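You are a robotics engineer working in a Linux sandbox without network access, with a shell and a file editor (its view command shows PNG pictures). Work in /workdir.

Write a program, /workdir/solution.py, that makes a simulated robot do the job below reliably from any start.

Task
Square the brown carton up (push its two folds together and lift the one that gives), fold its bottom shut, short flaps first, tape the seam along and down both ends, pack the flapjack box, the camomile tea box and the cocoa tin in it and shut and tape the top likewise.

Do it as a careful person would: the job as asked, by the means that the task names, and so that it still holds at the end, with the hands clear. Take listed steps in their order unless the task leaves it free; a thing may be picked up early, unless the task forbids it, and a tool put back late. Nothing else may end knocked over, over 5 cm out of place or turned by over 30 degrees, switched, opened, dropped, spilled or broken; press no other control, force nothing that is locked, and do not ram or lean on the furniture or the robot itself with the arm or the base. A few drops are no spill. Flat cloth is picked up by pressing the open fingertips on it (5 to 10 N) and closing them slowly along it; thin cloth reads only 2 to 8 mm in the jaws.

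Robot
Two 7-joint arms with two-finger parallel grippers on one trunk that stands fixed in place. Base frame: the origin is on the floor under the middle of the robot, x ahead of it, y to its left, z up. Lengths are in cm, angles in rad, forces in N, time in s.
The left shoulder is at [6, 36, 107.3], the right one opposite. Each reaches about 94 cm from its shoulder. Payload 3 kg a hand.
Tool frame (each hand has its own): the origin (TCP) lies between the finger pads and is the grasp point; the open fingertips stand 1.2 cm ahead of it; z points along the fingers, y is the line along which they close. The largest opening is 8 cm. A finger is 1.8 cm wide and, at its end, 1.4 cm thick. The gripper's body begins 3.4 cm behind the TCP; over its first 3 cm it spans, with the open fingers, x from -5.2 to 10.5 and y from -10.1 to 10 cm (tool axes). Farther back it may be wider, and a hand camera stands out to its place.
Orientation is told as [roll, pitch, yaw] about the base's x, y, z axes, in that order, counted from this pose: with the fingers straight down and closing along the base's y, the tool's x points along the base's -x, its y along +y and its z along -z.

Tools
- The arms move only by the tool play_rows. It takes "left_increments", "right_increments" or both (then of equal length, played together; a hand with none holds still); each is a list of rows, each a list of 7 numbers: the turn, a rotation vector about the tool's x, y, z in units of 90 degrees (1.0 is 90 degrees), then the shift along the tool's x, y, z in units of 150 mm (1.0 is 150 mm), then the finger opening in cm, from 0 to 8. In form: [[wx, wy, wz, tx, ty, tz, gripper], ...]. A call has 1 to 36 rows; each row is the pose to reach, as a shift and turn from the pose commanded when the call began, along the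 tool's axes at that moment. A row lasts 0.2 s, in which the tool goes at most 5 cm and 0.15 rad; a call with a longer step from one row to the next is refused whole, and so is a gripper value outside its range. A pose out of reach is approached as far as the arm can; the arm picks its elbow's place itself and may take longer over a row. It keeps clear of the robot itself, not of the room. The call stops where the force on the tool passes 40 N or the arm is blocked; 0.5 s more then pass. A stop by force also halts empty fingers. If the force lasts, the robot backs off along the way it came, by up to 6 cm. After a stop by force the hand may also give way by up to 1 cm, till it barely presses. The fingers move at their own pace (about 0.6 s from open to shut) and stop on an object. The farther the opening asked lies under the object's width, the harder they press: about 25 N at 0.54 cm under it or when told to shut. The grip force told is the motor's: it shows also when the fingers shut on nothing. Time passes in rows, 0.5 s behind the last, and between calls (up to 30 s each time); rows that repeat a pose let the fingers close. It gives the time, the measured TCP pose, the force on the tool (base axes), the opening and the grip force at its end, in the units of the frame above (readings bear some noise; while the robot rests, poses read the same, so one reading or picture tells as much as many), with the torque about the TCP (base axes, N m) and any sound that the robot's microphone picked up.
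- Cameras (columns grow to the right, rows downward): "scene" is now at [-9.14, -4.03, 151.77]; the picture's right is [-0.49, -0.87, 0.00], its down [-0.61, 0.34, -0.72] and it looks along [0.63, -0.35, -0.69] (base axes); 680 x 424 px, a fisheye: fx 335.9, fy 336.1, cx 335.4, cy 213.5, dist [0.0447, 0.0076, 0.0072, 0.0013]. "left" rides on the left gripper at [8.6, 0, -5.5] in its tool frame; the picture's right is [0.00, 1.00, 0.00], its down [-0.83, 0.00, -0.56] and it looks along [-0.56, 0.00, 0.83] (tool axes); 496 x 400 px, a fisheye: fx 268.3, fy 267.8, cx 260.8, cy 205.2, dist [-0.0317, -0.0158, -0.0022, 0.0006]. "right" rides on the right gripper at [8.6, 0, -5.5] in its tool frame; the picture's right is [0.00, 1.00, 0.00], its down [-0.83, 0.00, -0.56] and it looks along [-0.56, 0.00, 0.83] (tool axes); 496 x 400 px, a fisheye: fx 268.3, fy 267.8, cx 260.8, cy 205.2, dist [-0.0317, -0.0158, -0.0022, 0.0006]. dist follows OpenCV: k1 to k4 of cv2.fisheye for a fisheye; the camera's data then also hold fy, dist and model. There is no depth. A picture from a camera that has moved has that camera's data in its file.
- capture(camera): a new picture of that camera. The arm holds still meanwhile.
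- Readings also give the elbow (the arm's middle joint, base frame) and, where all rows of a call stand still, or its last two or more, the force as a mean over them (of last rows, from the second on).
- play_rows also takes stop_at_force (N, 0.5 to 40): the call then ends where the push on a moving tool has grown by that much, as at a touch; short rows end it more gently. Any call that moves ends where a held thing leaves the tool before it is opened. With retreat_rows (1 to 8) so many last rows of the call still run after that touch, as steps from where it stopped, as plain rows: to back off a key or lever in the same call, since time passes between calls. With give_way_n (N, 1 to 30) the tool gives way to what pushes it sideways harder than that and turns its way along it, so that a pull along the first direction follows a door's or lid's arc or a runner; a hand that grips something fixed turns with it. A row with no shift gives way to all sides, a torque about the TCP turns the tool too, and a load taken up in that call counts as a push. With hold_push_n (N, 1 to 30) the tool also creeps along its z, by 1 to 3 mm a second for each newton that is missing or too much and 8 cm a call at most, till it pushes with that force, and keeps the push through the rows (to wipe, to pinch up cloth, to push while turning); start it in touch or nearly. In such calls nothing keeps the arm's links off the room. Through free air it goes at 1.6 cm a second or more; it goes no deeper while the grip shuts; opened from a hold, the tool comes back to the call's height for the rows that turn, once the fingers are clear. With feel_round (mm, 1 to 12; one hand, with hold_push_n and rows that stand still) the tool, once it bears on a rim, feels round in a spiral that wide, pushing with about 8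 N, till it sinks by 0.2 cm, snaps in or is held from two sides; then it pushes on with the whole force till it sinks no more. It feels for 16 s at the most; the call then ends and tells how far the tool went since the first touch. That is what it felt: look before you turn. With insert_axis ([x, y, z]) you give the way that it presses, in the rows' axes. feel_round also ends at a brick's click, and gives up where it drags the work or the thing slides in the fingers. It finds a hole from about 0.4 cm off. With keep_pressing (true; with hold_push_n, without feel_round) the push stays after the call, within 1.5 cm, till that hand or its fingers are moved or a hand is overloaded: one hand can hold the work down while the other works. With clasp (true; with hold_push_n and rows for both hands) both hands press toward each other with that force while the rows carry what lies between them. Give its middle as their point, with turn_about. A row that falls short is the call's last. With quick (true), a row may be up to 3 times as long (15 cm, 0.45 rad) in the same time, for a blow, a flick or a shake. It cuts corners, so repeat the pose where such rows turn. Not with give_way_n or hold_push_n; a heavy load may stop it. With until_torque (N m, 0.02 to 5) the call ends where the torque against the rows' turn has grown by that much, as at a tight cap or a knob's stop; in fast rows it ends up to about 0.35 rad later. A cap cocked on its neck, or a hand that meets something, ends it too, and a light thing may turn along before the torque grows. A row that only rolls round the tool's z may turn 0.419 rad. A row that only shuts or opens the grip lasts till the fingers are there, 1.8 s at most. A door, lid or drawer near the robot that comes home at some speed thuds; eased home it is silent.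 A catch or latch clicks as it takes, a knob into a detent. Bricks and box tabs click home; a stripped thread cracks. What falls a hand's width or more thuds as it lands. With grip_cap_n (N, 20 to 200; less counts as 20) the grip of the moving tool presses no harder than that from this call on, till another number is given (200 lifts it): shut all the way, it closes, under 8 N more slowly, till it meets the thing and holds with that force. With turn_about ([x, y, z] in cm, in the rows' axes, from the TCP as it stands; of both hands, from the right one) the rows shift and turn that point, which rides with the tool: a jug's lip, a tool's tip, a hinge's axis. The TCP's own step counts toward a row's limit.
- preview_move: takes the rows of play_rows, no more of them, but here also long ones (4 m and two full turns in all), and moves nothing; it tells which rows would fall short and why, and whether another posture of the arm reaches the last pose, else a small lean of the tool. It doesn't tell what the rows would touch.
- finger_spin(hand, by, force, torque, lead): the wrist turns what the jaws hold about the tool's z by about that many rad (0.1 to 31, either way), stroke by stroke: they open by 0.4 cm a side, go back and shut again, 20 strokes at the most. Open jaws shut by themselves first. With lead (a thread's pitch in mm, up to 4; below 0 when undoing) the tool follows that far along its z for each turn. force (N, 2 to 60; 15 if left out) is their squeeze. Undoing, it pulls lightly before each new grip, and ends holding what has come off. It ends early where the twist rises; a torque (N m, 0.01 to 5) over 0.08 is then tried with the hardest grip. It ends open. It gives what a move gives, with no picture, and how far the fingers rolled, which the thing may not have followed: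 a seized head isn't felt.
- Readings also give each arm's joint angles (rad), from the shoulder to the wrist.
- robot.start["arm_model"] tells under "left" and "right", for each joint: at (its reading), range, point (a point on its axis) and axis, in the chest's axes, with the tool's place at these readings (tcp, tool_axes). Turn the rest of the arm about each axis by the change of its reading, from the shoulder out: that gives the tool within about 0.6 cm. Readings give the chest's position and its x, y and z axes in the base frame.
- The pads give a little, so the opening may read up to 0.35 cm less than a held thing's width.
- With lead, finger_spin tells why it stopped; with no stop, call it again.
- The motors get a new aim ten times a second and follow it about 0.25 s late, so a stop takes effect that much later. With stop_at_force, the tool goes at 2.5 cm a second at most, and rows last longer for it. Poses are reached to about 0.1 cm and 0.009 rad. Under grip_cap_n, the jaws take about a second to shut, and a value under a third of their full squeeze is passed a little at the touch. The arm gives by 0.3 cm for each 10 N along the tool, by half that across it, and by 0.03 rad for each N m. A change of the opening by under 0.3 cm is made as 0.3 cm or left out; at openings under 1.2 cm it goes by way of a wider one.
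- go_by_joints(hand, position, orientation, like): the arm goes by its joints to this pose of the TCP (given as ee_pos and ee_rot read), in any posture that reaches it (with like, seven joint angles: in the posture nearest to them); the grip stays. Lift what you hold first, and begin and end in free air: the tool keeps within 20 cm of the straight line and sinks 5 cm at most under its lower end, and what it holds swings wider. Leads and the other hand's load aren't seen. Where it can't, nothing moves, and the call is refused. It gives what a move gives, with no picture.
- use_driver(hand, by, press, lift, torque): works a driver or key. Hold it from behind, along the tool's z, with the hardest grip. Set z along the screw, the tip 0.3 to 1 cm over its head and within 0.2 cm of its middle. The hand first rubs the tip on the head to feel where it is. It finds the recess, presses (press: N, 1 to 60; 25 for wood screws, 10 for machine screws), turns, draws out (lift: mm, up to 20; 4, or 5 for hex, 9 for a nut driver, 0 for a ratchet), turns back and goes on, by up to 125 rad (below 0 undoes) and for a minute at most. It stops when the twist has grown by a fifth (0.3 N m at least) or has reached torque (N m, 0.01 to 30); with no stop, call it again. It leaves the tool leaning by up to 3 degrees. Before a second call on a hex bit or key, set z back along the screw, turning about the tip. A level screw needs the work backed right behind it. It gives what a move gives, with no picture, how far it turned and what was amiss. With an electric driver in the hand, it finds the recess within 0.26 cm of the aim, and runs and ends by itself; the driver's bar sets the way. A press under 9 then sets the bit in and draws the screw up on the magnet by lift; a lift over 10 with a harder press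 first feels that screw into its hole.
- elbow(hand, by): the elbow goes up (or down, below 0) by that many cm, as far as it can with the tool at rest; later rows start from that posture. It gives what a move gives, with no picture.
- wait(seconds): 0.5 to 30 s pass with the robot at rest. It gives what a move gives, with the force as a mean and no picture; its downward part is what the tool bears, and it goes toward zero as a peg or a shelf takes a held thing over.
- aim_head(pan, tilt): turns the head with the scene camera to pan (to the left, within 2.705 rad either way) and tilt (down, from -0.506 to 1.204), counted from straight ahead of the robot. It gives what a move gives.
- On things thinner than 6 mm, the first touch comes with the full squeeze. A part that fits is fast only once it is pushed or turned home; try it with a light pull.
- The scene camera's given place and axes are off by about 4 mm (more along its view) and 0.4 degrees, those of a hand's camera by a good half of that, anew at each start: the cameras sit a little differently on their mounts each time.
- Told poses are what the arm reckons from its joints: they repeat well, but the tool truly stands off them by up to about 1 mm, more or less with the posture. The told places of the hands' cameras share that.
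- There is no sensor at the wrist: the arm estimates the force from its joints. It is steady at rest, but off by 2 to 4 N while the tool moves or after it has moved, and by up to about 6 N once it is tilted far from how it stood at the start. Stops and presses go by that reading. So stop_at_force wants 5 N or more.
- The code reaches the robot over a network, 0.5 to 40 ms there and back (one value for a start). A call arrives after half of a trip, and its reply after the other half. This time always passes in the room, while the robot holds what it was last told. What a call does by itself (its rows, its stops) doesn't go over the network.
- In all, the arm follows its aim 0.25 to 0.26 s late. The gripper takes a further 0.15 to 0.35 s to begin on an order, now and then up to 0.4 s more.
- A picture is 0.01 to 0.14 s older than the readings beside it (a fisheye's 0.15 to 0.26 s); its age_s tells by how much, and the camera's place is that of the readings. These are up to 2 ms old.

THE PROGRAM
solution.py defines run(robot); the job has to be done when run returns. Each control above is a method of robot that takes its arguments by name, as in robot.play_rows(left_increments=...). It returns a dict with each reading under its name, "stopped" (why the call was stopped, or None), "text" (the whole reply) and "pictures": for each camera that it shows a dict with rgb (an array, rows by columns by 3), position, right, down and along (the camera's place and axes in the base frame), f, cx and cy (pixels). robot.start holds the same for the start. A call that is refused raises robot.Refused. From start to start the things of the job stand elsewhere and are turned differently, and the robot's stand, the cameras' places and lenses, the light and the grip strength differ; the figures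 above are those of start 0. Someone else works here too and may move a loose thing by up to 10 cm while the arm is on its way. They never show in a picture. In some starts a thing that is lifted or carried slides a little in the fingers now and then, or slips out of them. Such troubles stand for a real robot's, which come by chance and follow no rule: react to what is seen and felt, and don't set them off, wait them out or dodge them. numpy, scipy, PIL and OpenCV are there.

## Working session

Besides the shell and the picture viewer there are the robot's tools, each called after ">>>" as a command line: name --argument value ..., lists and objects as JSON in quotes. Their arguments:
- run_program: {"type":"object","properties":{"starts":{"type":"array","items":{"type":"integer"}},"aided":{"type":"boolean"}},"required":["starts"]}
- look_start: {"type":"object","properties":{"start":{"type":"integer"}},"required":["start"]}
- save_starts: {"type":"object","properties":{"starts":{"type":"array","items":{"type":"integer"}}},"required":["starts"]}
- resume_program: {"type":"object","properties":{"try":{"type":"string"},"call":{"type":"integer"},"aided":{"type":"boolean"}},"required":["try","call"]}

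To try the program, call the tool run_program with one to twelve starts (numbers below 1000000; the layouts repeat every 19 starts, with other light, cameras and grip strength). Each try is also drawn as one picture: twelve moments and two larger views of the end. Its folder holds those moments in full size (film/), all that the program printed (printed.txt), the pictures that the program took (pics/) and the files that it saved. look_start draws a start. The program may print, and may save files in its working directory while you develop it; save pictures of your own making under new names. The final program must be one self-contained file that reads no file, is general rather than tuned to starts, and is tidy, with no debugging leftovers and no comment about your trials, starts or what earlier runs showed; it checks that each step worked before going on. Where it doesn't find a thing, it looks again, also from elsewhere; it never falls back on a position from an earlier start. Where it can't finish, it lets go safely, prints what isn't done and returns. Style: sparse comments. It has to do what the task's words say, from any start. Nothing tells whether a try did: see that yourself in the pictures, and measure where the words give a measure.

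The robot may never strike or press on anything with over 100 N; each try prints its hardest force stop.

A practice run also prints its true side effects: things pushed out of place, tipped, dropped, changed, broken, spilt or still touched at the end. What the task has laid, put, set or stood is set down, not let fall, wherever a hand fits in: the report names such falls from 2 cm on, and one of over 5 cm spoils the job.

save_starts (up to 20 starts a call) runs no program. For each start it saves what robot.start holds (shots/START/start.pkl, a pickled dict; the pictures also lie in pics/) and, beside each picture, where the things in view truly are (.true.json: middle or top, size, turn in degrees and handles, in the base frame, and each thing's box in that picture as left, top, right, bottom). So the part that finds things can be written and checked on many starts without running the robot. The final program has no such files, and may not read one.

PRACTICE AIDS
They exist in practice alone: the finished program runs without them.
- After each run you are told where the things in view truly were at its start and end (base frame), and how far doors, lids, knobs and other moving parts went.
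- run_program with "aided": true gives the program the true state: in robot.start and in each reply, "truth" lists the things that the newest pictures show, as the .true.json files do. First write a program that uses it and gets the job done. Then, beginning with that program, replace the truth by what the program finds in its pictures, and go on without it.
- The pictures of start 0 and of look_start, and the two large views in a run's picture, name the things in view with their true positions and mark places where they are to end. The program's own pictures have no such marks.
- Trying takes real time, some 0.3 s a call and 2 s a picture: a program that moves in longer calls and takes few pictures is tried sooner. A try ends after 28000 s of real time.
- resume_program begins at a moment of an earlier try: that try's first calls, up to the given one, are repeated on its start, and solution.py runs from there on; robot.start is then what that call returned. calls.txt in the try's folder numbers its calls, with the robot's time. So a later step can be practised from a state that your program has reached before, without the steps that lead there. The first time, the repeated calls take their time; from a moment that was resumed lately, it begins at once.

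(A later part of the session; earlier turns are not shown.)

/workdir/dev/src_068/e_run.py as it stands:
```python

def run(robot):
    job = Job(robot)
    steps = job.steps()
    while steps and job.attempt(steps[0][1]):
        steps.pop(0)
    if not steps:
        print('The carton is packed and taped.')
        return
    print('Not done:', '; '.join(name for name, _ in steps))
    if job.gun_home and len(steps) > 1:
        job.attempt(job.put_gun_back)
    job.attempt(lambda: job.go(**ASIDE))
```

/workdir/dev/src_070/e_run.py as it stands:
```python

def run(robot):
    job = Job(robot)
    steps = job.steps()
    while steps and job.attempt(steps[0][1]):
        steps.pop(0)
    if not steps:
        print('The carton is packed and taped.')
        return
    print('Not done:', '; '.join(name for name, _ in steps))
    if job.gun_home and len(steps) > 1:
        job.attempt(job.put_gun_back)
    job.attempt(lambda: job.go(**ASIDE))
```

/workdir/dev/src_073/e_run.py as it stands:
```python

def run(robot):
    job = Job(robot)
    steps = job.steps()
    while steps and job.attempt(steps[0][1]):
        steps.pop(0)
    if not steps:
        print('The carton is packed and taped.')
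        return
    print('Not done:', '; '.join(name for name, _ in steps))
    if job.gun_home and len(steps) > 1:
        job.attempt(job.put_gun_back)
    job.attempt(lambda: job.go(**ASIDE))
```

View /workdir/runs/073_start46/film.png

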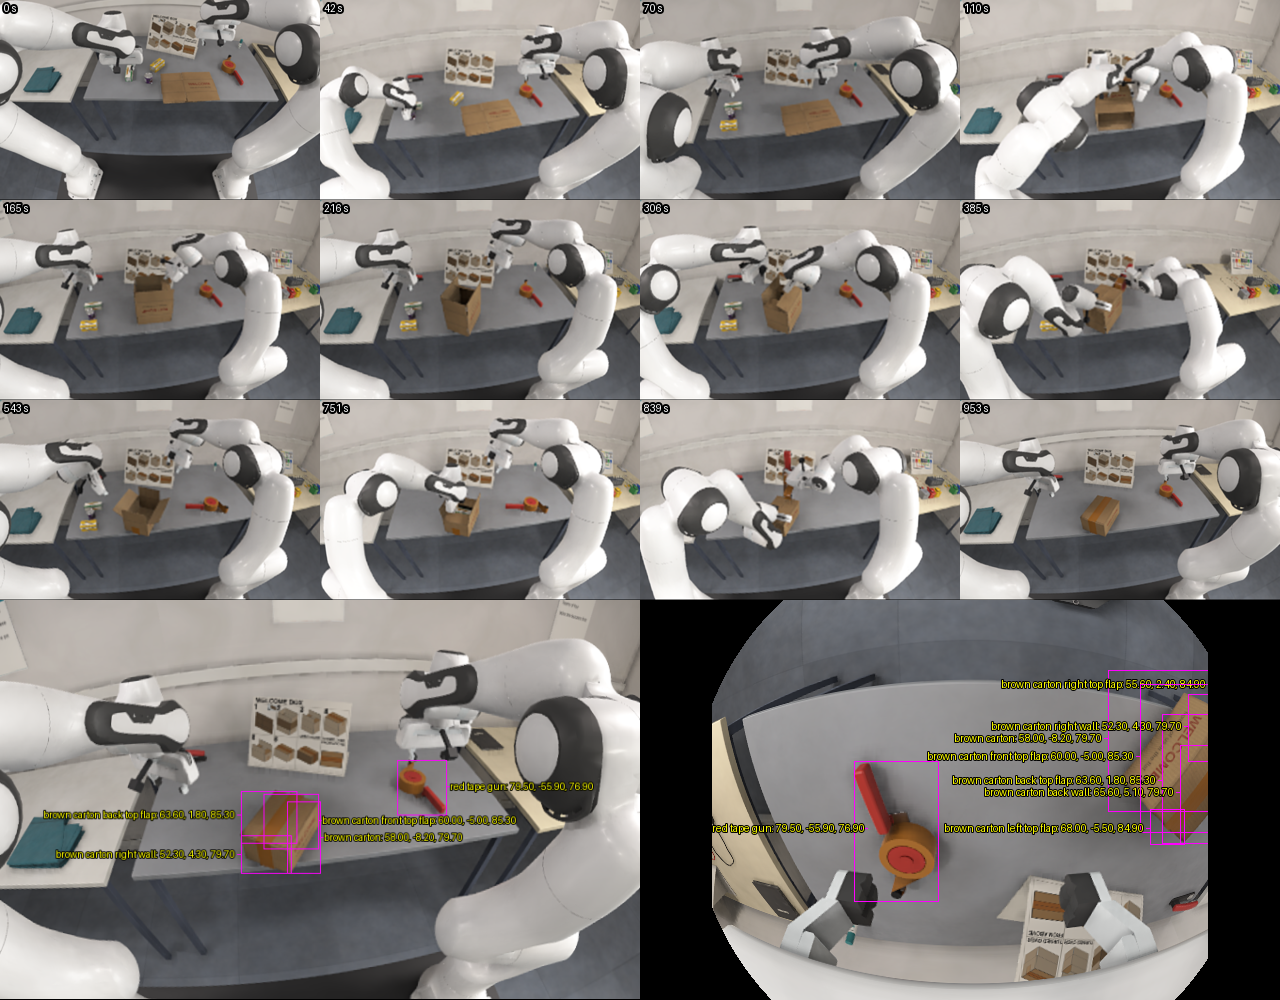

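```bash
cd /workdir && python - <<'E'
s=open('src/d_job.py').read().rstrip('\n')+'\n\n\n'; open('src/d_job.py','w').write(s)
s=open('src/e_run.py').read().lstrip('\n'); open('src/e_run.py','w').write(s)
E
python mk.py --final; grep -n -B3 -A1 '^def run' solution.py; cp solution.py dev/final_074.py; cp -r src dev/src_074
```

```text
1668-                ('put the tape gun back', self.put_gun_back)]
1669-
1670-
1671:def run(robot):
1672-    job = Job(robot)
```

>>> run_program --starts '[50,51,52,53,54,55,56,58,60,61,62,64]'

```text
start 50: the program ran to its end; ended at 1122 s after 525 calls; force stops 0; side effects: none; picture: runs/074_start50/film.png
truly, at the start (base frame, cm): brown carton middle [70.3, -23.4, 74.2], turned -65.0 degrees; flapjack box middle [79.1, 17.5, 76.1], turned 79.0 degrees; brown carton inside top [65.8, -25.5, 81.8], turned -65.0 degrees; camomile tea box middle [83.0, -2.9, 76.4], turned 4.0 degrees; cocoa tin middle [60.0, 7.1, 76.8], turned 84.0 degrees; brown carton left bottom flap middle [60.7, -24.1, 74.8], turned to 0.0 degrees (shut 90.0, open 0.0); brown carton front bottom flap middle [61.8, -27.4, 74.2], turned to 0.0 degrees (shut 90.0, open 0.0); brown carton left wall middle [68.8, -20.3, 74.8], turned to 2.0 degrees (shut 90.0, open 0.0); brown carton back bottom flap middle [68.2, -41.0, 75.1], turned to 0.0 degrees (shut 90.0, open 0.0); brown carton left top flap middle [76.9, -16.4, 74.8], turned to 0.0 degrees (shut 90.0, open 0.0); brown carton back wall middle [76.6, -37.0, 75.1], turned to 178.0 degrees (shut 90.0, open 0.0); brown carton front top flap middle [78.8, -19.5, 74.2], turned to 0.0 degrees (shut 90.0, open 0.0)
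truly, at the end (base frame, cm): brown carton middle [58.4, -9.3, 79.7], turned 146.0 degrees; brown carton right top flap middle [56.5, 1.5, 84.9], turned to 89.9 degrees (shut 90.0, open 0.0); brown carton back top flap middle [64.4, 0.6, 85.3], turned to 90.2 degrees (shut 90.0, open 0.0); brown carton right wall middle [53.2, 3.5, 79.7], turned to 87.4 degrees (shut 90.0, open 0.0); brown carton back wall middle [66.5, 3.7, 79.7], turned to 92.6 degrees (shut 90.0, open 0.0); brown carton front top flap middle [60.6, -6.2, 85.3], turned to 90.2 degrees (shut 90.0, open 0.0); brown carton left top flap middle [68.5, -7.1, 84.9], turned to 89.9 degrees (shut 90.0, open 0.0); red tape gun middle [79.0, -55.8, 76.9], turned -2.0 degrees
truly, parts that move: brown carton left bottom flap turns from 90 (shut) to 0 (open) degrees: 0 at the start, 0 to 110.6 on the way, 89.7 at the end; brown carton front bottom flap turns from 90 (shut) to 0 (open) degrees: 0 at the start, -1.4 to 90.3 on the way, 90 at the end; brown carton left wall turns from 90 (shut) to 0 (open) degrees: 2 at the start, 2 to 90.9 on the way, 87.4 at the end; brown carton back bottom flap turns from 90 (shut) to 0 (open) degrees: 0 at the start, -5.8 to 90.3 on the way, 90 at the end; brown carton left top flap turns from 90 (shut) to 0 (open) degrees: 0 at the start, 0 to 110.6 on the way, 89.9 at the end; brown carton back wall turns from 90 (shut) to 0 (open) degrees: 178 at the start, 89.1 to 178 on the way, 92.6 at the end; brown carton front top flap turns from 90 (shut) to 0 (open) degrees: 0 at the start, -114.3 to 90.3 on the way, 90.2 at the end; brown carton back top flap turns from 90 (shut) to 0 (open) degrees: 0 at the start, -113.7 to 90.3 on the way, 90.2 at the end
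Trouble: something is in the way of the left hand
Trouble: the roller missed the carton
The carton is packed and taped.

start 51: the program ran to its end; ended at 977 s after 442 calls; force stops 0; side effects: none; picture: runs/074_start51/film.png
truly, at the start (base frame, cm): brown carton middle [69.9, -29.0, 74.2], turned -114.0 degrees; flapjack box middle [72.1, 4.7, 76.1], turned 23.0 degrees; brown carton inside top [65.4, -27.0, 81.8], turned -114.0 degrees; camomile tea box middle [86.3, -1.0, 76.4], turned 114.0 degrees; cocoa tin middle [59.4, -2.5, 76.8], turned 23.0 degrees; brown carton back bottom flap middle [55.3, -38.9, 75.1], turned to 0.0 degrees (shut 90.0, open 0.0); brown carton right bottom flap middle [54.2, -42.3, 74.4], turned to -0.0 degrees (shut 90.0, open 0.0); brown carton front bottom flap middle [61.3, -25.2, 74.2], turned to 0.0 degrees (shut 90.0, open 0.0); brown carton left bottom flap middle [63.1, -22.2, 74.8], turned to 0.0 degrees (shut 90.0, open 0.0); brown carton back wall middle [63.9, -42.7, 75.1], turned to 178.0 degrees (shut 90.0, open 0.0); brown carton left wall middle [71.3, -25.8, 74.8], turned to 2.0 degrees (shut 90.0, open 0.0); brown carton back top flap middle [72.5, -46.5, 75.1], turned to 0.0 degrees (shut 90.0, open 0.0); brown carton front top flap middle [78.5, -32.8, 74.2], turned to 0.0 degrees (shut 90.0, open 0.0); brown carton left top flap middle [79.6, -29.4, 74.8], turned to 0.0 degrees (shut 90.0, open 0.0)
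truly, at the end (base frame, cm): brown carton middle [58.4, -9.6, 79.7], turned 150.0 degrees; brown carton right top flap middle [55.7, 1.0, 84.9], turned to 89.9 degrees (shut 90.0, open 0.0); brown carton back top flap middle [63.6, 0.6, 85.3], turned to 90.2 degrees (shut 90.0, open 0.0); brown carton right wall middle [52.3, 2.8, 79.7], turned to 87.6 degrees (shut 90.0, open 0.0); brown carton back wall middle [65.5, 3.9, 79.7], turned to 92.4 degrees (shut 90.0, open 0.0); brown carton front top flap middle [60.3, -6.3, 85.3], turned to 90.2 degrees (shut 90.0, open 0.0); brown carton left top flap middle [68.3, -6.7, 84.9], turned to 89.9 degrees (shut 90.0, open 0.0)
truly, parts that move: brown carton back bottom flap turns from 90 (shut) to 0 (open) degrees: 0 at the start, -5.8 to 90.3 on the way, 90 at the end; brown carton right bottom flap turns from 90 (shut) to 0 (open) degrees: -0 at the start, -0 to 110.2 on the way, 89.8 at the end; brown carton front bottom flap turns from 90 (shut) to 0 (open) degrees: 0 at the start, -1.5 to 90.3 on the way, 90 at the end; brown carton left bottom flap turns from 90 (shut) to 0 (open) degrees: 0 at the start, 0 to 110.5 on the way, 89.7 at the end; brown carton back wall turns from 90 (shut) to 0 (open) degrees: 178 at the start, 89.2 to 178 on the way, 92.4 at the end; brown carton left wall turns from 90 (shut) to 0 (open) degrees: 2 at the start, 2 to 90.8 on the way, 87.6 at the end; brown carton back top flap turns from 90 (shut) to 0 (open) degrees: 0 at the start, -112.3 to 90.3 on the way, 90.2 at the end; brown carton front top flap turns from 90 (shut) to 0 (open) degrees: 0 at the start, -114.9 to 90.3 on the way, 90.2 at the end
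The carton is packed and taped.

start 52: the program ran to its end; ended at 1270 s after 596 calls; force stops 0; side effects: none; picture: runs/074_start52/film.png
truly, at the start (base frame, cm): brown carton middle [58.9, -23.8, 74.2], turned -91.0 degrees; flapjack box middle [71.9, 21.9, 76.1], turned 86.0 degrees; brown carton inside top [54.0, -23.7, 81.8], turned -91.0 degrees; camomile tea box middle [74.1, 4.0, 76.4], turned -5.0 degrees; cocoa tin middle [60.5, -6.9, 76.8], turned -68.0 degrees; brown carton back bottom flap middle [49.2, -38.6, 75.1], turned to 0.0 degrees (shut 90.0, open 0.0); brown carton front bottom flap middle [49.5, -23.6, 74.2], turned to 0.0 degrees (shut 90.0, open 0.0); brown carton left bottom flap middle [50.0, -20.1, 74.8], turned to 0.0 degrees (shut 90.0, open 0.0); brown carton back wall middle [58.6, -38.8, 75.1], turned to 178.0 degrees (shut 90.0, open 0.0); brown carton left wall middle [59.0, -20.3, 74.8], turned to 2.0 degrees (shut 90.0, open 0.0); brown carton back top flap middle [68.0, -39.0, 75.1], turned to 0.0 degrees (shut 90.0, open 0.0); brown carton front top flap middle [68.3, -24.0, 74.2], turned to 0.0 degrees (shut 90.0, open 0.0); brown carton left top flap middle [68.0, -20.5, 74.8], turned to 0.0 degrees (shut 90.0, open 0.0)
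truly, at the end (base frame, cm): brown carton middle [59.6, -10.4, 79.7], turned 151.0 degrees; brown carton right top flap middle [56.6, 0.1, 84.9], turned to 89.9 degrees (shut 90.0, open 0.0); brown carton back top flap middle [64.6, 0.0, 85.3], turned to 90.3 degrees (shut 90.0, open 0.0); brown carton right wall middle [53.2, 1.8, 79.7], turned to 87.4 degrees (shut 90.0, open 0.0); brown carton back wall middle [66.4, 3.4, 79.7], turned to 92.6 degrees (shut 90.0, open 0.0); brown carton front top flap middle [61.4, -7.1, 85.3], turned to 90.2 degrees (shut 90.0, open 0.0); brown carton left top flap middle [69.4, -7.2, 84.9], turned to 89.9 degrees (shut 90.0, open 0.0)
truly, parts that move: brown carton back bottom flap turns from 90 (shut) to 0 (open) degrees: 0 at the start, -7.2 to 90.3 on the way, 90 at the end; brown carton front bottom flap turns from 90 (shut) to 0 (open) degrees: 0 at the start, -1.5 to 90.3 on the way, 90 at the end; brown carton left bottom flap turns from 90 (shut) to 0 (open) degrees: 0 at the start, 0 to 119 on the way, 89.7 at the end; brown carton back wall turns from 90 (shut) to 0 (open) degrees: 178 at the start, 89.2 to 178 on the way, 92.6 at the end; brown carton left wall turns from 90 (shut) to 0 (open) degrees: 2 at the start, 2 to 90.8 on the way, 87.4 at the end; brown carton back top flap turns from 90 (shut) to 0 (open) degrees: 0 at the start, -113.3 to 90.3 on the way, 90.3 at the end; brown carton front top flap turns from 90 (shut) to 0 (open) degrees: 0 at the start, -115.7 to 90.3 on the way, 90.2 at the end; brown carton left top flap turns from 90 (shut) to 0 (open) degrees: 0 at the start, 0 to 113 on the way, 89.9 at the end
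Trouble: something is in the way of the left hand
Trouble: a thing slipped out of the left hand
Trouble: a thing slipped out of the right hand
Trouble: stopped in row 10 (right hand): the arm was blocked (forearm on something outside); the commanded pose is now the measured one
Trouble: stopped in row 15 (right hand): the arm was blocked (forearm on something outside); the commanded pose is now the measured one
Trouble: stopped in row 10 (right hand): the arm was blocked (forearm on something outside); the commanded pose is now the measured one
The carton is packed and taped.

start 53: the program ran to its end; ended at 1394 s after 631 calls; force stops 0; side effects: none; picture: runs/074_start53/film.png
truly, at the start (base frame, cm): brown carton middle [66.1, -29.8, 74.2], turned -98.0 degrees; flapjack box middle [69.5, -5.8, 76.1], turned 68.0 degrees; brown carton inside top [61.2, -29.1, 81.8], turned -98.0 degrees; camomile tea box middle [83.6, 8.1, 76.4], turned 13.0 degrees; cocoa tin middle [71.1, 6.5, 76.8], turned -6.0 degrees; brown carton front bottom flap middle [56.8, -28.5, 74.2], turned to 0.0 degrees (shut 90.0, open 0.0); brown carton left bottom flap middle [57.7, -25.0, 74.8], turned to 0.0 degrees (shut 90.0, open 0.0); brown carton back bottom flap middle [54.7, -43.3, 75.1], turned to 0.0 degrees (shut 90.0, open 0.0); brown carton left wall middle [66.6, -26.3, 74.8], turned to 2.0 degrees (shut 90.0, open 0.0); brown carton back wall middle [64.0, -44.6, 75.1], turned to 178.0 degrees (shut 90.0, open 0.0); brown carton left top flap middle [75.5, -27.6, 74.8], turned to 0.0 degrees (shut 90.0, open 0.0); brown carton front top flap middle [75.4, -31.1, 74.2], turned to 0.0 degrees (shut 90.0, open 0.0); brown carton back top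 flap middle [73.3, -45.9, 75.1], turned to 0.0 degrees (shut 90.0, open 0.0)
truly, at the end (base frame, cm): brown carton middle [62.0, -11.1, 79.7], turned 152.0 degrees; brown carton right top flap middle [58.9, -0.5, 84.9], turned to 89.9 degrees (shut 90.0, open 0.0); brown carton back top flap middle [66.9, -0.6, 85.3], turned to 90.2 degrees (shut 90.0, open 0.0); brown carton right wall middle [55.5, 1.2, 79.7], turned to 87.4 degrees (shut 90.0, open 0.0); brown carton back wall middle [68.7, 2.8, 79.7], turned to 92.6 degrees (shut 90.0, open 0.0); brown carton front top flap middle [63.8, -7.7, 85.3], turned to 90.2 degrees (shut 90.0, open 0.0); brown carton left top flap middle [71.7, -7.8, 84.9], turned to 89.9 degrees (shut 90.0, open 0.0)
truly, parts that move: brown carton front bottom flap turns from 90 (shut) to 0 (open) degrees: 0 at the start, -1.7 to 90.3 on the way, 90 at the end; brown carton left bottom flap turns from 90 (shut) to 0 (open) degrees: 0 at the start, 0 to 111.9 on the way, 89.7 at the end; brown carton back bottom flap turns from 90 (shut) to 0 (open) degrees: 0 at the start, -5.2 to 90.3 on the way, 90 at the end; brown carton left wall turns from 90 (shut) to 0 (open) degrees: 2 at the start, 2 to 90.6 on the way, 87.4 at the end; brown carton back wall turns from 90 (shut) to 0 (open) degrees: 178 at the start, 89.4 to 178 on the way, 92.6 at the end; brown carton left top flap turns from 90 (shut) to 0 (open) degrees: 0 at the start, 0 to 111.2 on the way, 89.9 at the end; brown carton front top flap turns from 90 (shut) to 0 (open) degrees: 0 at the start, -114.2 to 90.3 on the way, 90.2 at the end; brown carton back top flap turns from 90 (shut) to 0 (open) degrees: 0 at the start, -113.9 to 90.3 on the way, 90.2 at the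 end
Trouble: the tape does not hold
The carton is packed and taped.

start 54: the program ran to its end; ended at 1017 s after 458 calls; force stops 0; side effects: none; picture: runs/074_start54/film.png
truly, at the start (base frame, cm): brown carton middle [69.0, -30.2, 74.2], turned -85.0 degrees; flapjack box middle [69.4, -3.5, 76.1], turned 75.0 degrees; brown carton inside top [64.0, -30.7, 81.8], turned -85.0 degrees; camomile tea box middle [69.4, 13.3, 76.4], turned -134.0 degrees; cocoa tin middle [53.3, -3.2, 76.8], turned 31.0 degrees; brown carton back bottom flap middle [61.0, -46.0, 75.1], turned to 0.0 degrees (shut 90.0, open 0.0); brown carton front bottom flap middle [59.6, -31.1, 74.2], turned to 0.0 degrees (shut 90.0, open 0.0); brown carton left bottom flap middle [59.7, -27.6, 74.8], turned to 0.0 degrees (shut 90.0, open 0.0); brown carton back wall middle [70.4, -45.1, 75.1], turned to 178.0 degrees (shut 90.0, open 0.0); brown carton left wall middle [68.6, -26.7, 74.8], turned to 2.0 degrees (shut 90.0, open 0.0); brown carton back top flap middle [79.7, -44.3, 75.1], turned to 0.0 degrees (shut 90.0, open 0.0); brown carton front top flap middle [78.3, -29.3, 74.2], turned to 0.0 degrees (shut 90.0, open 0.0); brown carton left top flap middle [77.6, -25.9, 74.8], turned to 0.0 degrees (shut 90.0, open 0.0); red tape gun middle [77.6, -66.9, 76.9], turned 28.0 degrees
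truly, at the end (base frame, cm): brown carton middle [59.0, -10.7, 79.7], turned 153.0 degrees; brown carton right top flap middle [55.7, -0.2, 84.9], turned to 89.9 degrees (shut 90.0, open 0.0); brown carton back top flap middle [63.6, -0.1, 85.3], turned to 90.2 degrees (shut 90.0, open 0.0); brown carton back wall middle [65.3, 3.3, 79.7], turned to 92.6 degrees (shut 90.0, open 0.0); brown carton right wall middle [52.2, 1.4, 79.7], turned to 87.4 degrees (shut 90.0, open 0.0); brown carton front top flap middle [60.7, -7.3, 85.3], turned to 90.2 degrees (shut 90.0, open 0.0); brown carton left top flap middle [68.7, -7.2, 84.9], turned to 89.9 degrees (shut 90.0, open 0.0)
truly, parts that move: brown carton back bottom flap turns from 90 (shut) to 0 (open) degrees: 0 at the start, -5.6 to 90.3 on the way, 90 at the end; brown carton front bottom flap turns from 90 (shut) to 0 (open) degrees: 0 at the start, -1.4 to 90.3 on the way, 90 at the end; brown carton left bottom flap turns from 90 (shut) to 0 (open) degrees: 0 at the start, 0 to 112.3 on the way, 89.7 at the end; brown carton back wall turns from 90 (shut) to 0 (open) degrees: 178 at the start, 88.7 to 178 on the way, 92.6 at the end; brown carton left wall turns from 90 (shut) to 0 (open) degrees: 2 at the start, 2 to 91.3 on the way, 87.4 at the end; brown carton back top flap turns from 90 (shut) to 0 (open) degrees: 0 at the start, -114.6 to 90.3 on the way, 90.2 at the end; brown carton front top flap turns from 90 (shut) to 0 (open) degrees: 0 at the start, -114.9 to 90.3 on the way, 90.2 at the end; brown carton left top flap turns from 90 (shut) to 0 (open) degrees: 0 at the start, 0 to 110 on the way, 89.9 at the end
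Trouble: a thing slipped out of the left hand
The carton is packed and taped.

start 55: the program ran to its end; ended at 978 s after 447 calls; force stops 0; side effects: none; picture: runs/074_start55/film.png
truly, at the start (base frame, cm): flapjack box middle [59.2, 14.5, 76.1], turned -151.0 degrees; brown carton inside top [72.8, -17.6, 81.8], turned -132.0 degrees; camomile tea box middle [76.8, 4.6, 76.4], turned 124.0 degrees; cocoa tin middle [56.4, -13.4, 76.8], turned -89.0 degrees; brown carton back bottom flap middle [59.5, -25.9, 75.1], turned to 0.0 degrees (shut 90.0, open 0.0); brown carton back wall middle [66.5, -32.1, 75.1], turned to 178.0 degrees (shut 90.0, open 0.0); brown carton right bottom flap middle [57.5, -28.7, 74.4], turned to -0.0 degrees (shut 90.0, open 0.0); brown carton back top flap middle [73.5, -38.3, 75.1], turned to 0.0 degrees (shut 90.0, open 0.0); brown carton front bottom flap middle [69.4, -14.6, 74.2], turned to 0.0 degrees (shut 90.0, open 0.0); brown carton left bottom flap middle [72.1, -12.3, 74.8], turned to 0.0 degrees (shut 90.0, open 0.0); brown carton left wall middle [78.8, -18.2, 74.8], turned to 2.0 degrees (shut 90.0, open 0.0); brown carton front top flap middle [83.5, -27.1, 74.2], turned to 0.0 degrees (shut 90.0, open 0.0); brown carton left top flap middle [85.5, -24.2, 74.8], turned to 0.0 degrees (shut 90.0, open 0.0); red tape gun middle [70.1, -63.1, 76.9], turned -15.0 degrees
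truly, at the end (base frame, cm): brown carton middle [59.1, -10.0, 79.7], turned 147.0 degrees; brown carton right top flap middle [56.9, 0.7, 84.9], turned to 89.9 degrees (shut 90.0, open 0.0); brown carton back top flap middle [64.9, -0.1, 85.3], turned to 90.2 degrees (shut 90.0, open 0.0); brown carton right wall middle [53.7, 2.7, 79.7], turned to 87.8 degrees (shut 90.0, open 0.0); brown carton back wall middle [67.0, 3.1, 79.7], turned to 92.2 degrees (shut 90.0, open 0.0); brown carton front top flap middle [61.2, -6.8, 85.3], turned to 90.2 degrees (shut 90.0, open 0.0); red tape gun middle [69.8, -63.1, 76.9], turned -15.0 degrees; brown carton left top flap middle [69.1, -7.6, 84.9], turned to 89.9 degrees (shut 90.0, open 0.0)
truly, parts that move: brown carton back bottom flap turns from 90 (shut) to 0 (open) degrees: 0 at the start, -6.5 to 90.3 on the way, 90 at the end; brown carton back wall turns from 90 (shut) to 0 (open) degrees: 178 at the start, 88.9 to 178 on the way, 92.2 at the end; brown carton right bottom flap turns from 90 (shut) to 0 (open) degrees: -0 at the start, -0 to 104.2 on the way, 89.8 at the end; brown carton back top flap turns from 90 (shut) to 0 (open) degrees: 0 at the start, -113.6 to 90.3 on the way, 90.2 at the end; brown carton front bottom flap turns from 90 (shut) to 0 (open) degrees: 0 at the start, -1.4 to 90.3 on the way, 90 at the end; brown carton left bottom flap turns from 90 (shut) to 0 (open) degrees: 0 at the start, 0 to 110.4 on the way, 89.7 at the end; brown carton left wall turns from 90 (shut) to 0 (open) degrees: 2 at the start, 2 to 91.1 on the way, 87.8 at the end; brown carton front top flap turns from 90 (shut) to 0 (open) degrees: 0 at the start, -114.5 to 90.3 on the way, 90.2 at the end
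Trouble: the left hand missed its hold
The carton is packed and taped.

start 56: the program ran to its end; ended at 983 s after 449 calls; force stops 0; side effects: none; picture: runs/074_start56/film.png
truly, at the start (base frame, cm): brown carton middle [64.1, -24.8, 74.2], turned -67.0 degrees; flapjack box middle [66.6, 19.5, 76.1], turned 26.0 degrees; brown carton inside top [59.6, -26.7, 81.8], turned -67.0 degrees; camomile tea box middle [82.1, 7.9, 76.4], turned -139.0 degrees; cocoa tin middle [69.7, 4.4, 76.8], turned -72.0 degrees; brown carton left bottom flap middle [54.5, -25.1, 74.8], turned to 0.0 degrees (shut 90.0, open 0.0); brown carton front bottom flap middle [55.5, -28.5, 74.2], turned to 0.0 degrees (shut 90.0, open 0.0); brown carton back bottom flap middle [61.4, -42.2, 75.1], turned to 0.0 degrees (shut 90.0, open 0.0); brown carton left wall middle [62.7, -21.5, 74.8], turned to 2.0 degrees (shut 90.0, open 0.0); brown carton back wall middle [70.0, -38.5, 75.1], turned to 178.0 degrees (shut 90.0, open 0.0); brown carton left top flap middle [71.0, -18.0, 74.8], turned to 0.0 degrees (shut 90.0, open 0.0); brown carton front top flap middle [72.7, -21.1, 74.2], turned to 0.0 degrees (shut 90.0, open 0.0); brown carton back top flap middle [78.6, -34.8, 75.1], turned to 0.0 degrees (shut 90.0, open 0.0)
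truly, at the end (base frame, cm): brown carton middle [58.6, -9.9, 79.7], turned 151.0 degrees; brown carton right top flap middle [55.7, 0.7, 84.9], turned to 89.9 degrees (shut 90.0, open 0.0); brown carton back top flap middle [63.7, 0.4, 85.3], turned to 90.2 degrees (shut 90.0, open 0.0); brown carton right wall middle [52.3, 2.4, 79.7], turned to 87.5 degrees (shut 90.0, open 0.0); brown carton back wall middle [65.6, 3.8, 79.7], turned to 92.5 degrees (shut 90.0, open 0.0); brown carton front top flap middle [60.5, -6.6, 85.3], turned to 90.2 degrees (shut 90.0, open 0.0); red tape gun middle [74.1, -58.1, 76.9], turned 17.0 degrees; brown carton left top flap middle [68.4, -6.8, 84.9], turned to 89.9 degrees (shut 90.0, open 0.0)
truly, parts that move: brown carton left bottom flap turns from 90 (shut) to 0 (open) degrees: 0 at the start, 0 to 111 on the way, 89.7 at the end; brown carton front bottom flap turns from 90 (shut) to 0 (open) degrees: 0 at the start, -1.5 to 90.3 on the way, 90 at the end; brown carton back bottom flap turns from 90 (shut) to 0 (open) degrees: 0 at the start, -5.5 to 90.3 on the way, 90 at the end; brown carton left wall turns from 90 (shut) to 0 (open) degrees: 2 at the start, 2 to 90.7 on the way, 87.5 at the end; brown carton back wall turns from 90 (shut) to 0 (open) degrees: 178 at the start, 89.3 to 178 on the way, 92.5 at the end; brown carton left top flap turns from 90 (shut) to 0 (open) degrees: 0 at the start, 0 to 112.5 on the way, 89.9 at the end; brown carton front top flap turns from 90 (shut) to 0 (open) degrees: 0 at the start, -113.7 to 90.3 on the way, 90.2 at the end; brown carton back top flap turns from 90 (shut) to 0 (open) degrees: 0 at the start, -112.8 to 90.3 on the way, 90.2 at the end
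Trouble: the left hand missed its hold
The carton is packed and taped.

start 58: the program ran to its end; ended at 983 s after 451 calls; force stops 0; side effects: none; picture: runs/074_start58/film.png
truly, at the start (base frame, cm): brown carton middle [66.6, -15.1, 74.2], turned -87.0 degrees; flapjack box middle [71.8, 6.3, 76.1], turned 152.0 degrees; brown carton inside top [61.7, -15.3, 81.8], turned -87.0 degrees; camomile tea box middle [86.4, 13.5, 76.4], turned -152.0 degrees; cocoa tin middle [60.6, 16.3, 76.8], turned 78.0 degrees; brown carton back bottom flap middle [58.1, -30.5, 75.1], turned to 0.0 degrees (shut 90.0, open 0.0); brown carton back wall middle [67.5, -30.0, 75.1], turned to 178.0 degrees (shut 90.0, open 0.0); brown carton front bottom flap middle [57.3, -15.6, 74.2], turned to 0.0 degrees (shut 90.0, open 0.0); brown carton left bottom flap middle [57.5, -12.0, 74.8], turned to 0.0 degrees (shut 90.0, open 0.0); brown carton back top flap middle [76.8, -29.5, 75.1], turned to 0.0 degrees (shut 90.0, open 0.0); brown carton left wall middle [66.4, -11.5, 74.8], turned to 2.0 degrees (shut 90.0, open 0.0); brown carton front top flap middle [76.0, -14.5, 74.2], turned to 0.0 degrees (shut 90.0, open 0.0); brown carton left top flap middle [75.4, -11.0, 74.8], turned to 0.0 degrees (shut 90.0, open 0.0)
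truly, at the end (base frame, cm): brown carton middle [58.5, -9.4, 79.7], turned 152.0 degrees; brown carton right top flap middle [55.4, 1.2, 84.9], turned to 89.9 degrees (shut 90.0, open 0.0); brown carton back top flap middle [63.4, 1.1, 85.3], turned to 90.2 degrees (shut 90.0, open 0.0); brown carton back wall middle [65.1, 4.5, 79.7], turned to 92.6 degrees (shut 90.0, open 0.0); brown carton right wall middle [52.0, 2.8, 79.7], turned to 87.4 degrees (shut 90.0, open 0.0); brown carton front top flap middle [60.3, -6.0, 85.3], turned to 90.2 degrees (shut 90.0, open 0.0); brown carton left top flap middle [68.3, -6.0, 84.9], turned to 89.9 degrees (shut 90.0, open 0.0); red tape gun middle [81.9, -57.6, 76.9], turned 29.0 degrees
truly, parts that move: brown carton back bottom flap turns from 90 (shut) to 0 (open) degrees: 0 at the start, -5.9 to 90.3 on the way, 90 at the end; brown carton back wall turns from 90 (shut) to 0 (open) degrees: 178 at the start, 88.9 to 178 on the way, 92.6 at the end; brown carton front bottom flap turns from 90 (shut) to 0 (open) degrees: 0 at the start, -1.4 to 90.3 on the way, 90 at the end; brown carton left bottom flap turns from 90 (shut) to 0 (open) degrees: 0 at the start, 0 to 113.1 on the way, 89.7 at the end; brown carton back top flap turns from 90 (shut) to 0 (open) degrees: 0 at the start, -114.8 to 90.3 on the way, 90.2 at the end; brown carton left wall turns from 90 (shut) to 0 (open) degrees: 2 at the start, 2 to 91.1 on the way, 87.4 at the end; brown carton front top flap turns from 90 (shut) to 0 (open) degrees: 0 at the start, -115.6 to 90.3 on the way, 90.2 at the end; brown carton left top flap turns from 90 (shut) to 0 (open) degrees: 0 at the start, 0 to 110.6 on the way, 89.9 at the end
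Trouble: a thing slipped out of the left hand
The carton is packed and taped.

start 60: the program ran to its end; ended at 976 s after 449 calls; force stops 0; side effects: none; picture: runs/074_start60/film.png
truly, at the start (base frame, cm): brown carton middle [72.8, -25.9, 74.2], turned -74.0 degrees; flapjack box middle [68.9, 16.9, 76.1], turned 23.0 degrees; brown carton inside top [68.1, -27.3, 81.8], turned -74.0 degrees; camomile tea box middle [71.8, -5.4, 76.4], turned 74.0 degrees; cocoa tin middle [60.9, -2.8, 76.8], turned -109.0 degrees; brown carton left bottom flap middle [63.2, -25.0, 74.8], turned to 0.0 degrees (shut 90.0, open 0.0); brown carton front bottom flap middle [63.8, -28.5, 74.2], turned to 0.0 degrees (shut 90.0, open 0.0); brown carton back bottom flap middle [68.0, -42.9, 75.1], turned to 0.0 degrees (shut 90.0, open 0.0); brown carton left wall middle [71.8, -22.5, 74.8], turned to 2.0 degrees (shut 90.0, open 0.0); brown carton back wall middle [77.0, -40.3, 75.1], turned to 178.0 degrees (shut 90.0, open 0.0)
truly, at the end (base frame, cm): brown carton middle [59.2, -9.4, 79.7], turned 151.0 degrees; brown carton right top flap middle [56.3, 1.2, 84.9], turned to 89.9 degrees (shut 90.0, open 0.0); brown carton back top flap middle [64.3, 0.9, 85.3], turned to 90.2 degrees (shut 90.0, open 0.0); brown carton right wall middle [52.9, 2.9, 79.7], turned to 87.4 degrees (shut 90.0, open 0.0); brown carton back wall middle [66.2, 4.3, 79.7], turned to 92.6 degrees (shut 90.0, open 0.0); brown carton front top flap middle [61.1, -6.1, 85.3], turned to 90.2 degrees (shut 90.0, open 0.0); brown carton left top flap middle [69.0, -6.3, 84.9], turned to 89.9 degrees (shut 90.0, open 0.0); red tape gun middle [70.9, -65.7, 76.9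], turned 22.0 degrees
truly, parts that move: brown carton left bottom flap turns from 90 (shut) to 0 (open) degrees: 0 at the start, 0 to 112.3 on the way, 89.7 at the end; brown carton front bottom flap turns from 90 (shut) to 0 (open) degrees: 0 at the start, -1.4 to 90.3 on the way, 90 at the end; brown carton back bottom flap turns from 90 (shut) to 0 (open) degrees: 0 at the start, -5.7 to 90.3 on the way, 90 at the end; brown carton left wall turns from 90 (shut) to 0 (open) degrees: 2 at the start, 2 to 91.1 on the way, 87.4 at the end; brown carton back wall turns from 90 (shut) to 0 (open) degrees: 178 at the start, 88.9 to 178 on the way, 92.6 at the end; brown carton back top flap turns from 90 (shut) to 0 (open) degrees: 0 at the start, -113.6 to 90.3 on the way, 90.2 at the end; brown carton left top flap turns from 90 (shut) to 0 (open) degrees: 0 at the start, 0 to 113 on the way, 89.9 at the end; brown carton front top flap turns from 90 (shut) to 0 (open) degrees: 0 at the start, -115.3 to 90.3 on the way, 90.2 at the end
Trouble: something is in the way of the left hand
The carton is packed and taped.

start 61: the program ran to its end; ended at 944 s after 435 calls; force stops 0; side effects: none; picture: runs/074_start61/film.png
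truly, at the start (base frame, cm): brown carton middle [70.1, -21.3, 74.2], turned -75.0 degrees; flapjack box middle [58.6, 4.1, 76.1], turned 122.0 degrees; brown carton inside top [65.3, -22.6, 81.8], turned -75.0 degrees; camomile tea box middle [78.7, 17.1, 76.4], turned 166.0 degrees; cocoa tin middle [69.6, 1.5, 76.8], turned 38.0 degrees; brown carton left bottom flap middle [60.5, -20.2, 74.8], turned to 0.0 degrees (shut 90.0, open 0.0); brown carton front bottom flap middle [61.1, -23.7, 74.2], turned to 0.0 degrees (shut 90.0, open 0.0); brown carton back bottom flap middle [64.9, -38.2, 75.1], turned to 0.0 degrees (shut 90.0, open 0.0); brown carton left wall middle [69.2, -17.9, 74.8], turned to 2.0 degrees (shut 90.0, open 0.0); brown carton back wall middle [74.0, -35.8, 75.1], turned to 178.0 degrees (shut 90.0, open 0.0); brown carton left top flap middle [77.9, -15.6, 74.8], turned to 0.0 degrees (shut 90.0, open 0.0)
truly, at the end (base frame, cm): brown carton middle [58.2, -9.5, 79.7], turned 148.0 degrees; brown carton right top flap middle [55.9, 1.2, 84.9], turned to 89.9 degrees (shut 90.0, open 0.0); brown carton back top flap middle [63.8, 0.6, 85.3], turned to 90.2 degrees (shut 90.0, open 0.0); brown carton right wall middle [52.6, 3.2, 79.7], turned to 87.4 degrees (shut 90.0, open 0.0); brown carton back wall middle [65.9, 3.8, 79.7], turned to 92.6 degrees (shut 90.0, open 0.0); brown carton front top flap middle [60.3, -6.3, 85.3], turned to 90.2 degrees (shut 90.0, open 0.0); brown carton left top flap middle [68.2, -6.9, 84.9], turned to 89.9 degrees (shut 90.0, open 0.0); red tape gun middle [76.9, -60.1, 76.9], turned -7.0 degrees
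truly, parts that move: brown carton left bottom flap turns from 90 (shut) to 0 (open) degrees: 0 at the start, 0 to 109.8 on the way, 89.7 at the end; brown carton front bottom flap turns from 90 (shut) to 0 (open) degrees: 0 at the start, -1.4 to 90.3 on the way, 90 at the end; brown carton back bottom flap turns from 90 (shut) to 0 (open) degrees: 0 at the start, -6.1 to 90.3 on the way, 90 at the end; brown carton left wall turns from 90 (shut) to 0 (open) degrees: 2 at the start, 2 to 90.9 on the way, 87.4 at the end; brown carton back wall turns from 90 (shut) to 0 (open) degrees: 178 at the start, 89.1 to 178 on the way, 92.6 at the end; brown carton left top flap turns from 90 (shut) to 0 (open) degrees: 0 at the start, 0 to 111.5 on the way, 89.9 at the end; brown carton back top flap turns from 90 (shut) to 0 (open) degrees: 0 at the start, -113.6 to 90.3 on the way, 90.2 at the end; stapler arm turns from 0 (shut) to 9 (open) degrees: -0 at the start, -0 to -0 on the way, -0 at the end
The carton is packed and taped.

start 62: the program ran to its end; ended at 949 s after 428 calls; force stops 0; side effects: none; picture: runs/074_start62/film.png
truly, at the start (base frame, cm): brown carton middle [62.4, -8.4, 74.2], turned -82.0 degrees; flapjack box middle [80.8, 0.2, 76.1], turned 94.0 degrees; brown carton inside top [57.5, -9.1, 81.8], turned -82.0 degrees; camomile tea box middle [78.5, 18.8, 76.4], turned -138.0 degrees; cocoa tin middle [55.6, 9.0, 76.8], turned 161.0 degrees; brown carton back bottom flap middle [55.3, -24.6, 75.1], turned to 0.0 degrees (shut 90.0, open 0.0); brown carton front bottom flap middle [53.1, -9.7, 74.2], turned to 0.0 degrees (shut 90.0, open 0.0); brown carton back wall middle [64.6, -23.2, 75.1], turned to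 178.0 degrees (shut 90.0, open 0.0); brown carton left bottom flap middle [53.0, -6.2, 74.8], turned to 0.0 degrees (shut 90.0, open 0.0); brown carton left wall middle [61.9, -4.9, 74.8], turned to 2.0 degrees (shut 90.0, open 0.0); brown carton back top flap middle [73.9, -21.8, 75.1], turned to 0.0 degrees (shut 90.0, open 0.0); brown carton front top flap middle [71.7, -7.0, 74.2], turned to 0.0 degrees (shut 90.0, open 0.0); brown carton left top flap middle [70.8, -3.6, 74.8], turned to 0.0 degrees (shut 90.0, open 0.0)
truly, at the end (base frame, cm): brown carton middle [58.9, -10.4, 79.7], turned 151.0 degrees; brown carton right top flap middle [55.9, 0.1, 84.9], turned to 89.9 degrees (shut 90.0, open 0.0); brown carton back top flap middle [63.9, 0.0, 85.3], turned to 90.2 degrees (shut 90.0, open 0.0); brown carton right wall middle [52.5, 1.9, 79.7], turned to 87.4 degrees (shut 90.0, open 0.0); brown carton back wall middle [65.7, 3.3, 79.7], turned to 92.6 degrees (shut 90.0, open 0.0); brown carton front top flap middle [60.7, -7.1, 85.3], turned to 90.2 degrees (shut 90.0, open 0.0); red tape gun middle [69.5, -61.8, 76.9], turned 1.0 degrees; brown carton left top flap middle [68.7, -7.2, 84.9], turned to 89.9 degrees (shut 90.0, open 0.0)
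truly, parts that move: brown carton back bottom flap turns from 90 (shut) to 0 (open) degrees: 0 at the start, -5.6 to 90.3 on the way, 90 at the end; brown carton front bottom flap turns from 90 (shut) to 0 (open) degrees: 0 at the start, -1.5 to 90.3 on the way, 90 at the end; brown carton back wall turns from 90 (shut) to 0 (open) degrees: 178 at the start, 89.4 to 178 on the way, 92.6 at the end; brown carton left bottom flap turns from 90 (shut) to 0 (open) degrees: 0 at the start, 0 to 114.5 on the way, 89.7 at the end; brown carton left wall turns from 90 (shut) to 0 (open) degrees: 2 at the start, 2 to 90.6 on the way, 87.4 at the end; brown carton back top flap turns from 90 (shut) to 0 (open) degrees: 0 at the start, -113.7 to 90.3 on the way, 90.2 at the end; brown carton front top flap turns from 90 (shut) to 0 (open) degrees: 0 at the start, -113.6 to 90.3 on the way, 90.2 at the end; brown carton left top flap turns from 90 (shut) to 0 (open) degrees: 0 at the start, 0 to 109.2 on the way, 89.9 at the end
The carton is packed and taped.

start 64: the program ran to its end; ended at 963 s after 435 calls; force stops 0; side effects: none; picture: runs/074_start64/film.png
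truly, at the start (base frame, cm): flapjack box middle [62.6, 9.3, 76.1], turned 64.0 degrees; brown carton inside top [69.1, -18.2, 81.8], turned -111.0 degrees; camomile tea box middle [77.1, 1.4, 76.4], turned 166.0 degrees; cocoa tin middle [51.3, 10.5, 76.8], turned 155.0 degrees; brown carton back bottom flap middle [59.6, -30.5, 75.1], turned to 0.0 degrees (shut 90.0, open 0.0); brown carton right bottom flap middle [58.7, -33.9, 74.4], turned to -0.0 degrees (shut 90.0, open 0.0); brown carton back wall middle [68.3, -33.9, 75.1], turned to 178.0 degrees (shut 90.0, open 0.0); brown carton front bottom flap middle [65.0, -16.6, 74.2], turned to 0.0 degrees (shut 90.0, open 0.0); brown carton left bottom flap middle [66.6, -13.4, 74.8], turned to 0.0 degrees (shut 90.0, open 0.0); brown carton left wall middle [75.0, -16.7, 74.8], turned to 2.0 degrees (shut 90.0, open 0.0); brown carton back top flap middle [77.1, -37.3, 75.1], turned to 0.0 degrees (shut 90.0, open 0.0)
truly, at the end (base frame, cm): brown carton middle [59.3, -10.5, 79.7], turned 152.0 degrees; brown carton right top flap middle [56.2, 0.0, 84.9], turned to 89.9 degrees (shut 90.0, open 0.0); brown carton back top flap middle [64.2, 0.0, 85.3], turned to 90.2 degrees (shut 90.0, open 0.0); brown carton right wall middle [52.8, 1.7, 79.7], turned to 87.5 degrees (shut 90.0, open 0.0); brown carton back wall middle [66.0, 3.3, 79.7], turned to 92.5 degrees (shut 90.0, open 0.0); brown carton front top flap middle [61.1, -7.1, 85.3], turned to 90.2 degrees (shut 90.0, open 0.0); red tape gun middle [77.6, -53.3, 76.9], turned 12.0 degrees; brown carton left top flap middle [69.1, -7.2, 84.9], turned to 89.9 degrees (shut 90.0, open 0.0)
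truly, parts that move: brown carton back bottom flap turns from 90 (shut) to 0 (open) degrees: 0 at the start, -5.8 to 90.3 on the way, 90 at the end; brown carton right bottom flap turns from 90 (shut) to 0 (open) degrees: -0 at the start, -0 to 110 on the way, 89.8 at the end; brown carton back wall turns from 90 (shut) to 0 (open) degrees: 178 at the start, 89 to 178 on the way, 92.5 at the end; brown carton front bottom flap turns from 90 (shut) to 0 (open) degrees: 0 at the start, -1.4 to 90.3 on the way, 90 at the end; brown carton left bottom flap turns from 90 (shut) to 0 (open) degrees: 0 at the start, 0 to 109.7 on the way, 89.7 at the end; brown carton left wall turns from 90 (shut) to 0 (open) degrees: 2 at the start, 2 to 91 on the way, 87.5 at the end; brown carton back top flap turns from 90 (shut) to 0 (open) degrees: 0 at the start, -113.2 to 90.3 on the way, 90.2 at the end; brown carton left top flap turns from 90 (shut) to 0 (open) degrees: 0 at the start, 0 to 112.4 on the way, 89.9 at the end
The carton is packed and taped.
```

```bash
cd /workdir && cmp solution.py dev/final_074.py && echo same && ls runs | tail -15 && ls runs/074_start50 && ls runs/074_start50/film | head -20 && wc -l solution.py
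```

```text
same
073_start47
073_start48
073_start49
074_start50
074_start51
074_start52
074_start53
074_start54
074_start55
074_start56
074_start58
074_start60
074_start61
074_start62
074_start64
calls.txt
film
film.png
pics
printed.txt
solution.py
00_0s.png
01_38s.png
02_85s.png
03_125s.png
04_179s.png
05_252s.png
06_396s.png
07_549s.png
08_679s.png
09_796s.png
10_984s.png
11_1122s.png
1682 solution.py
```

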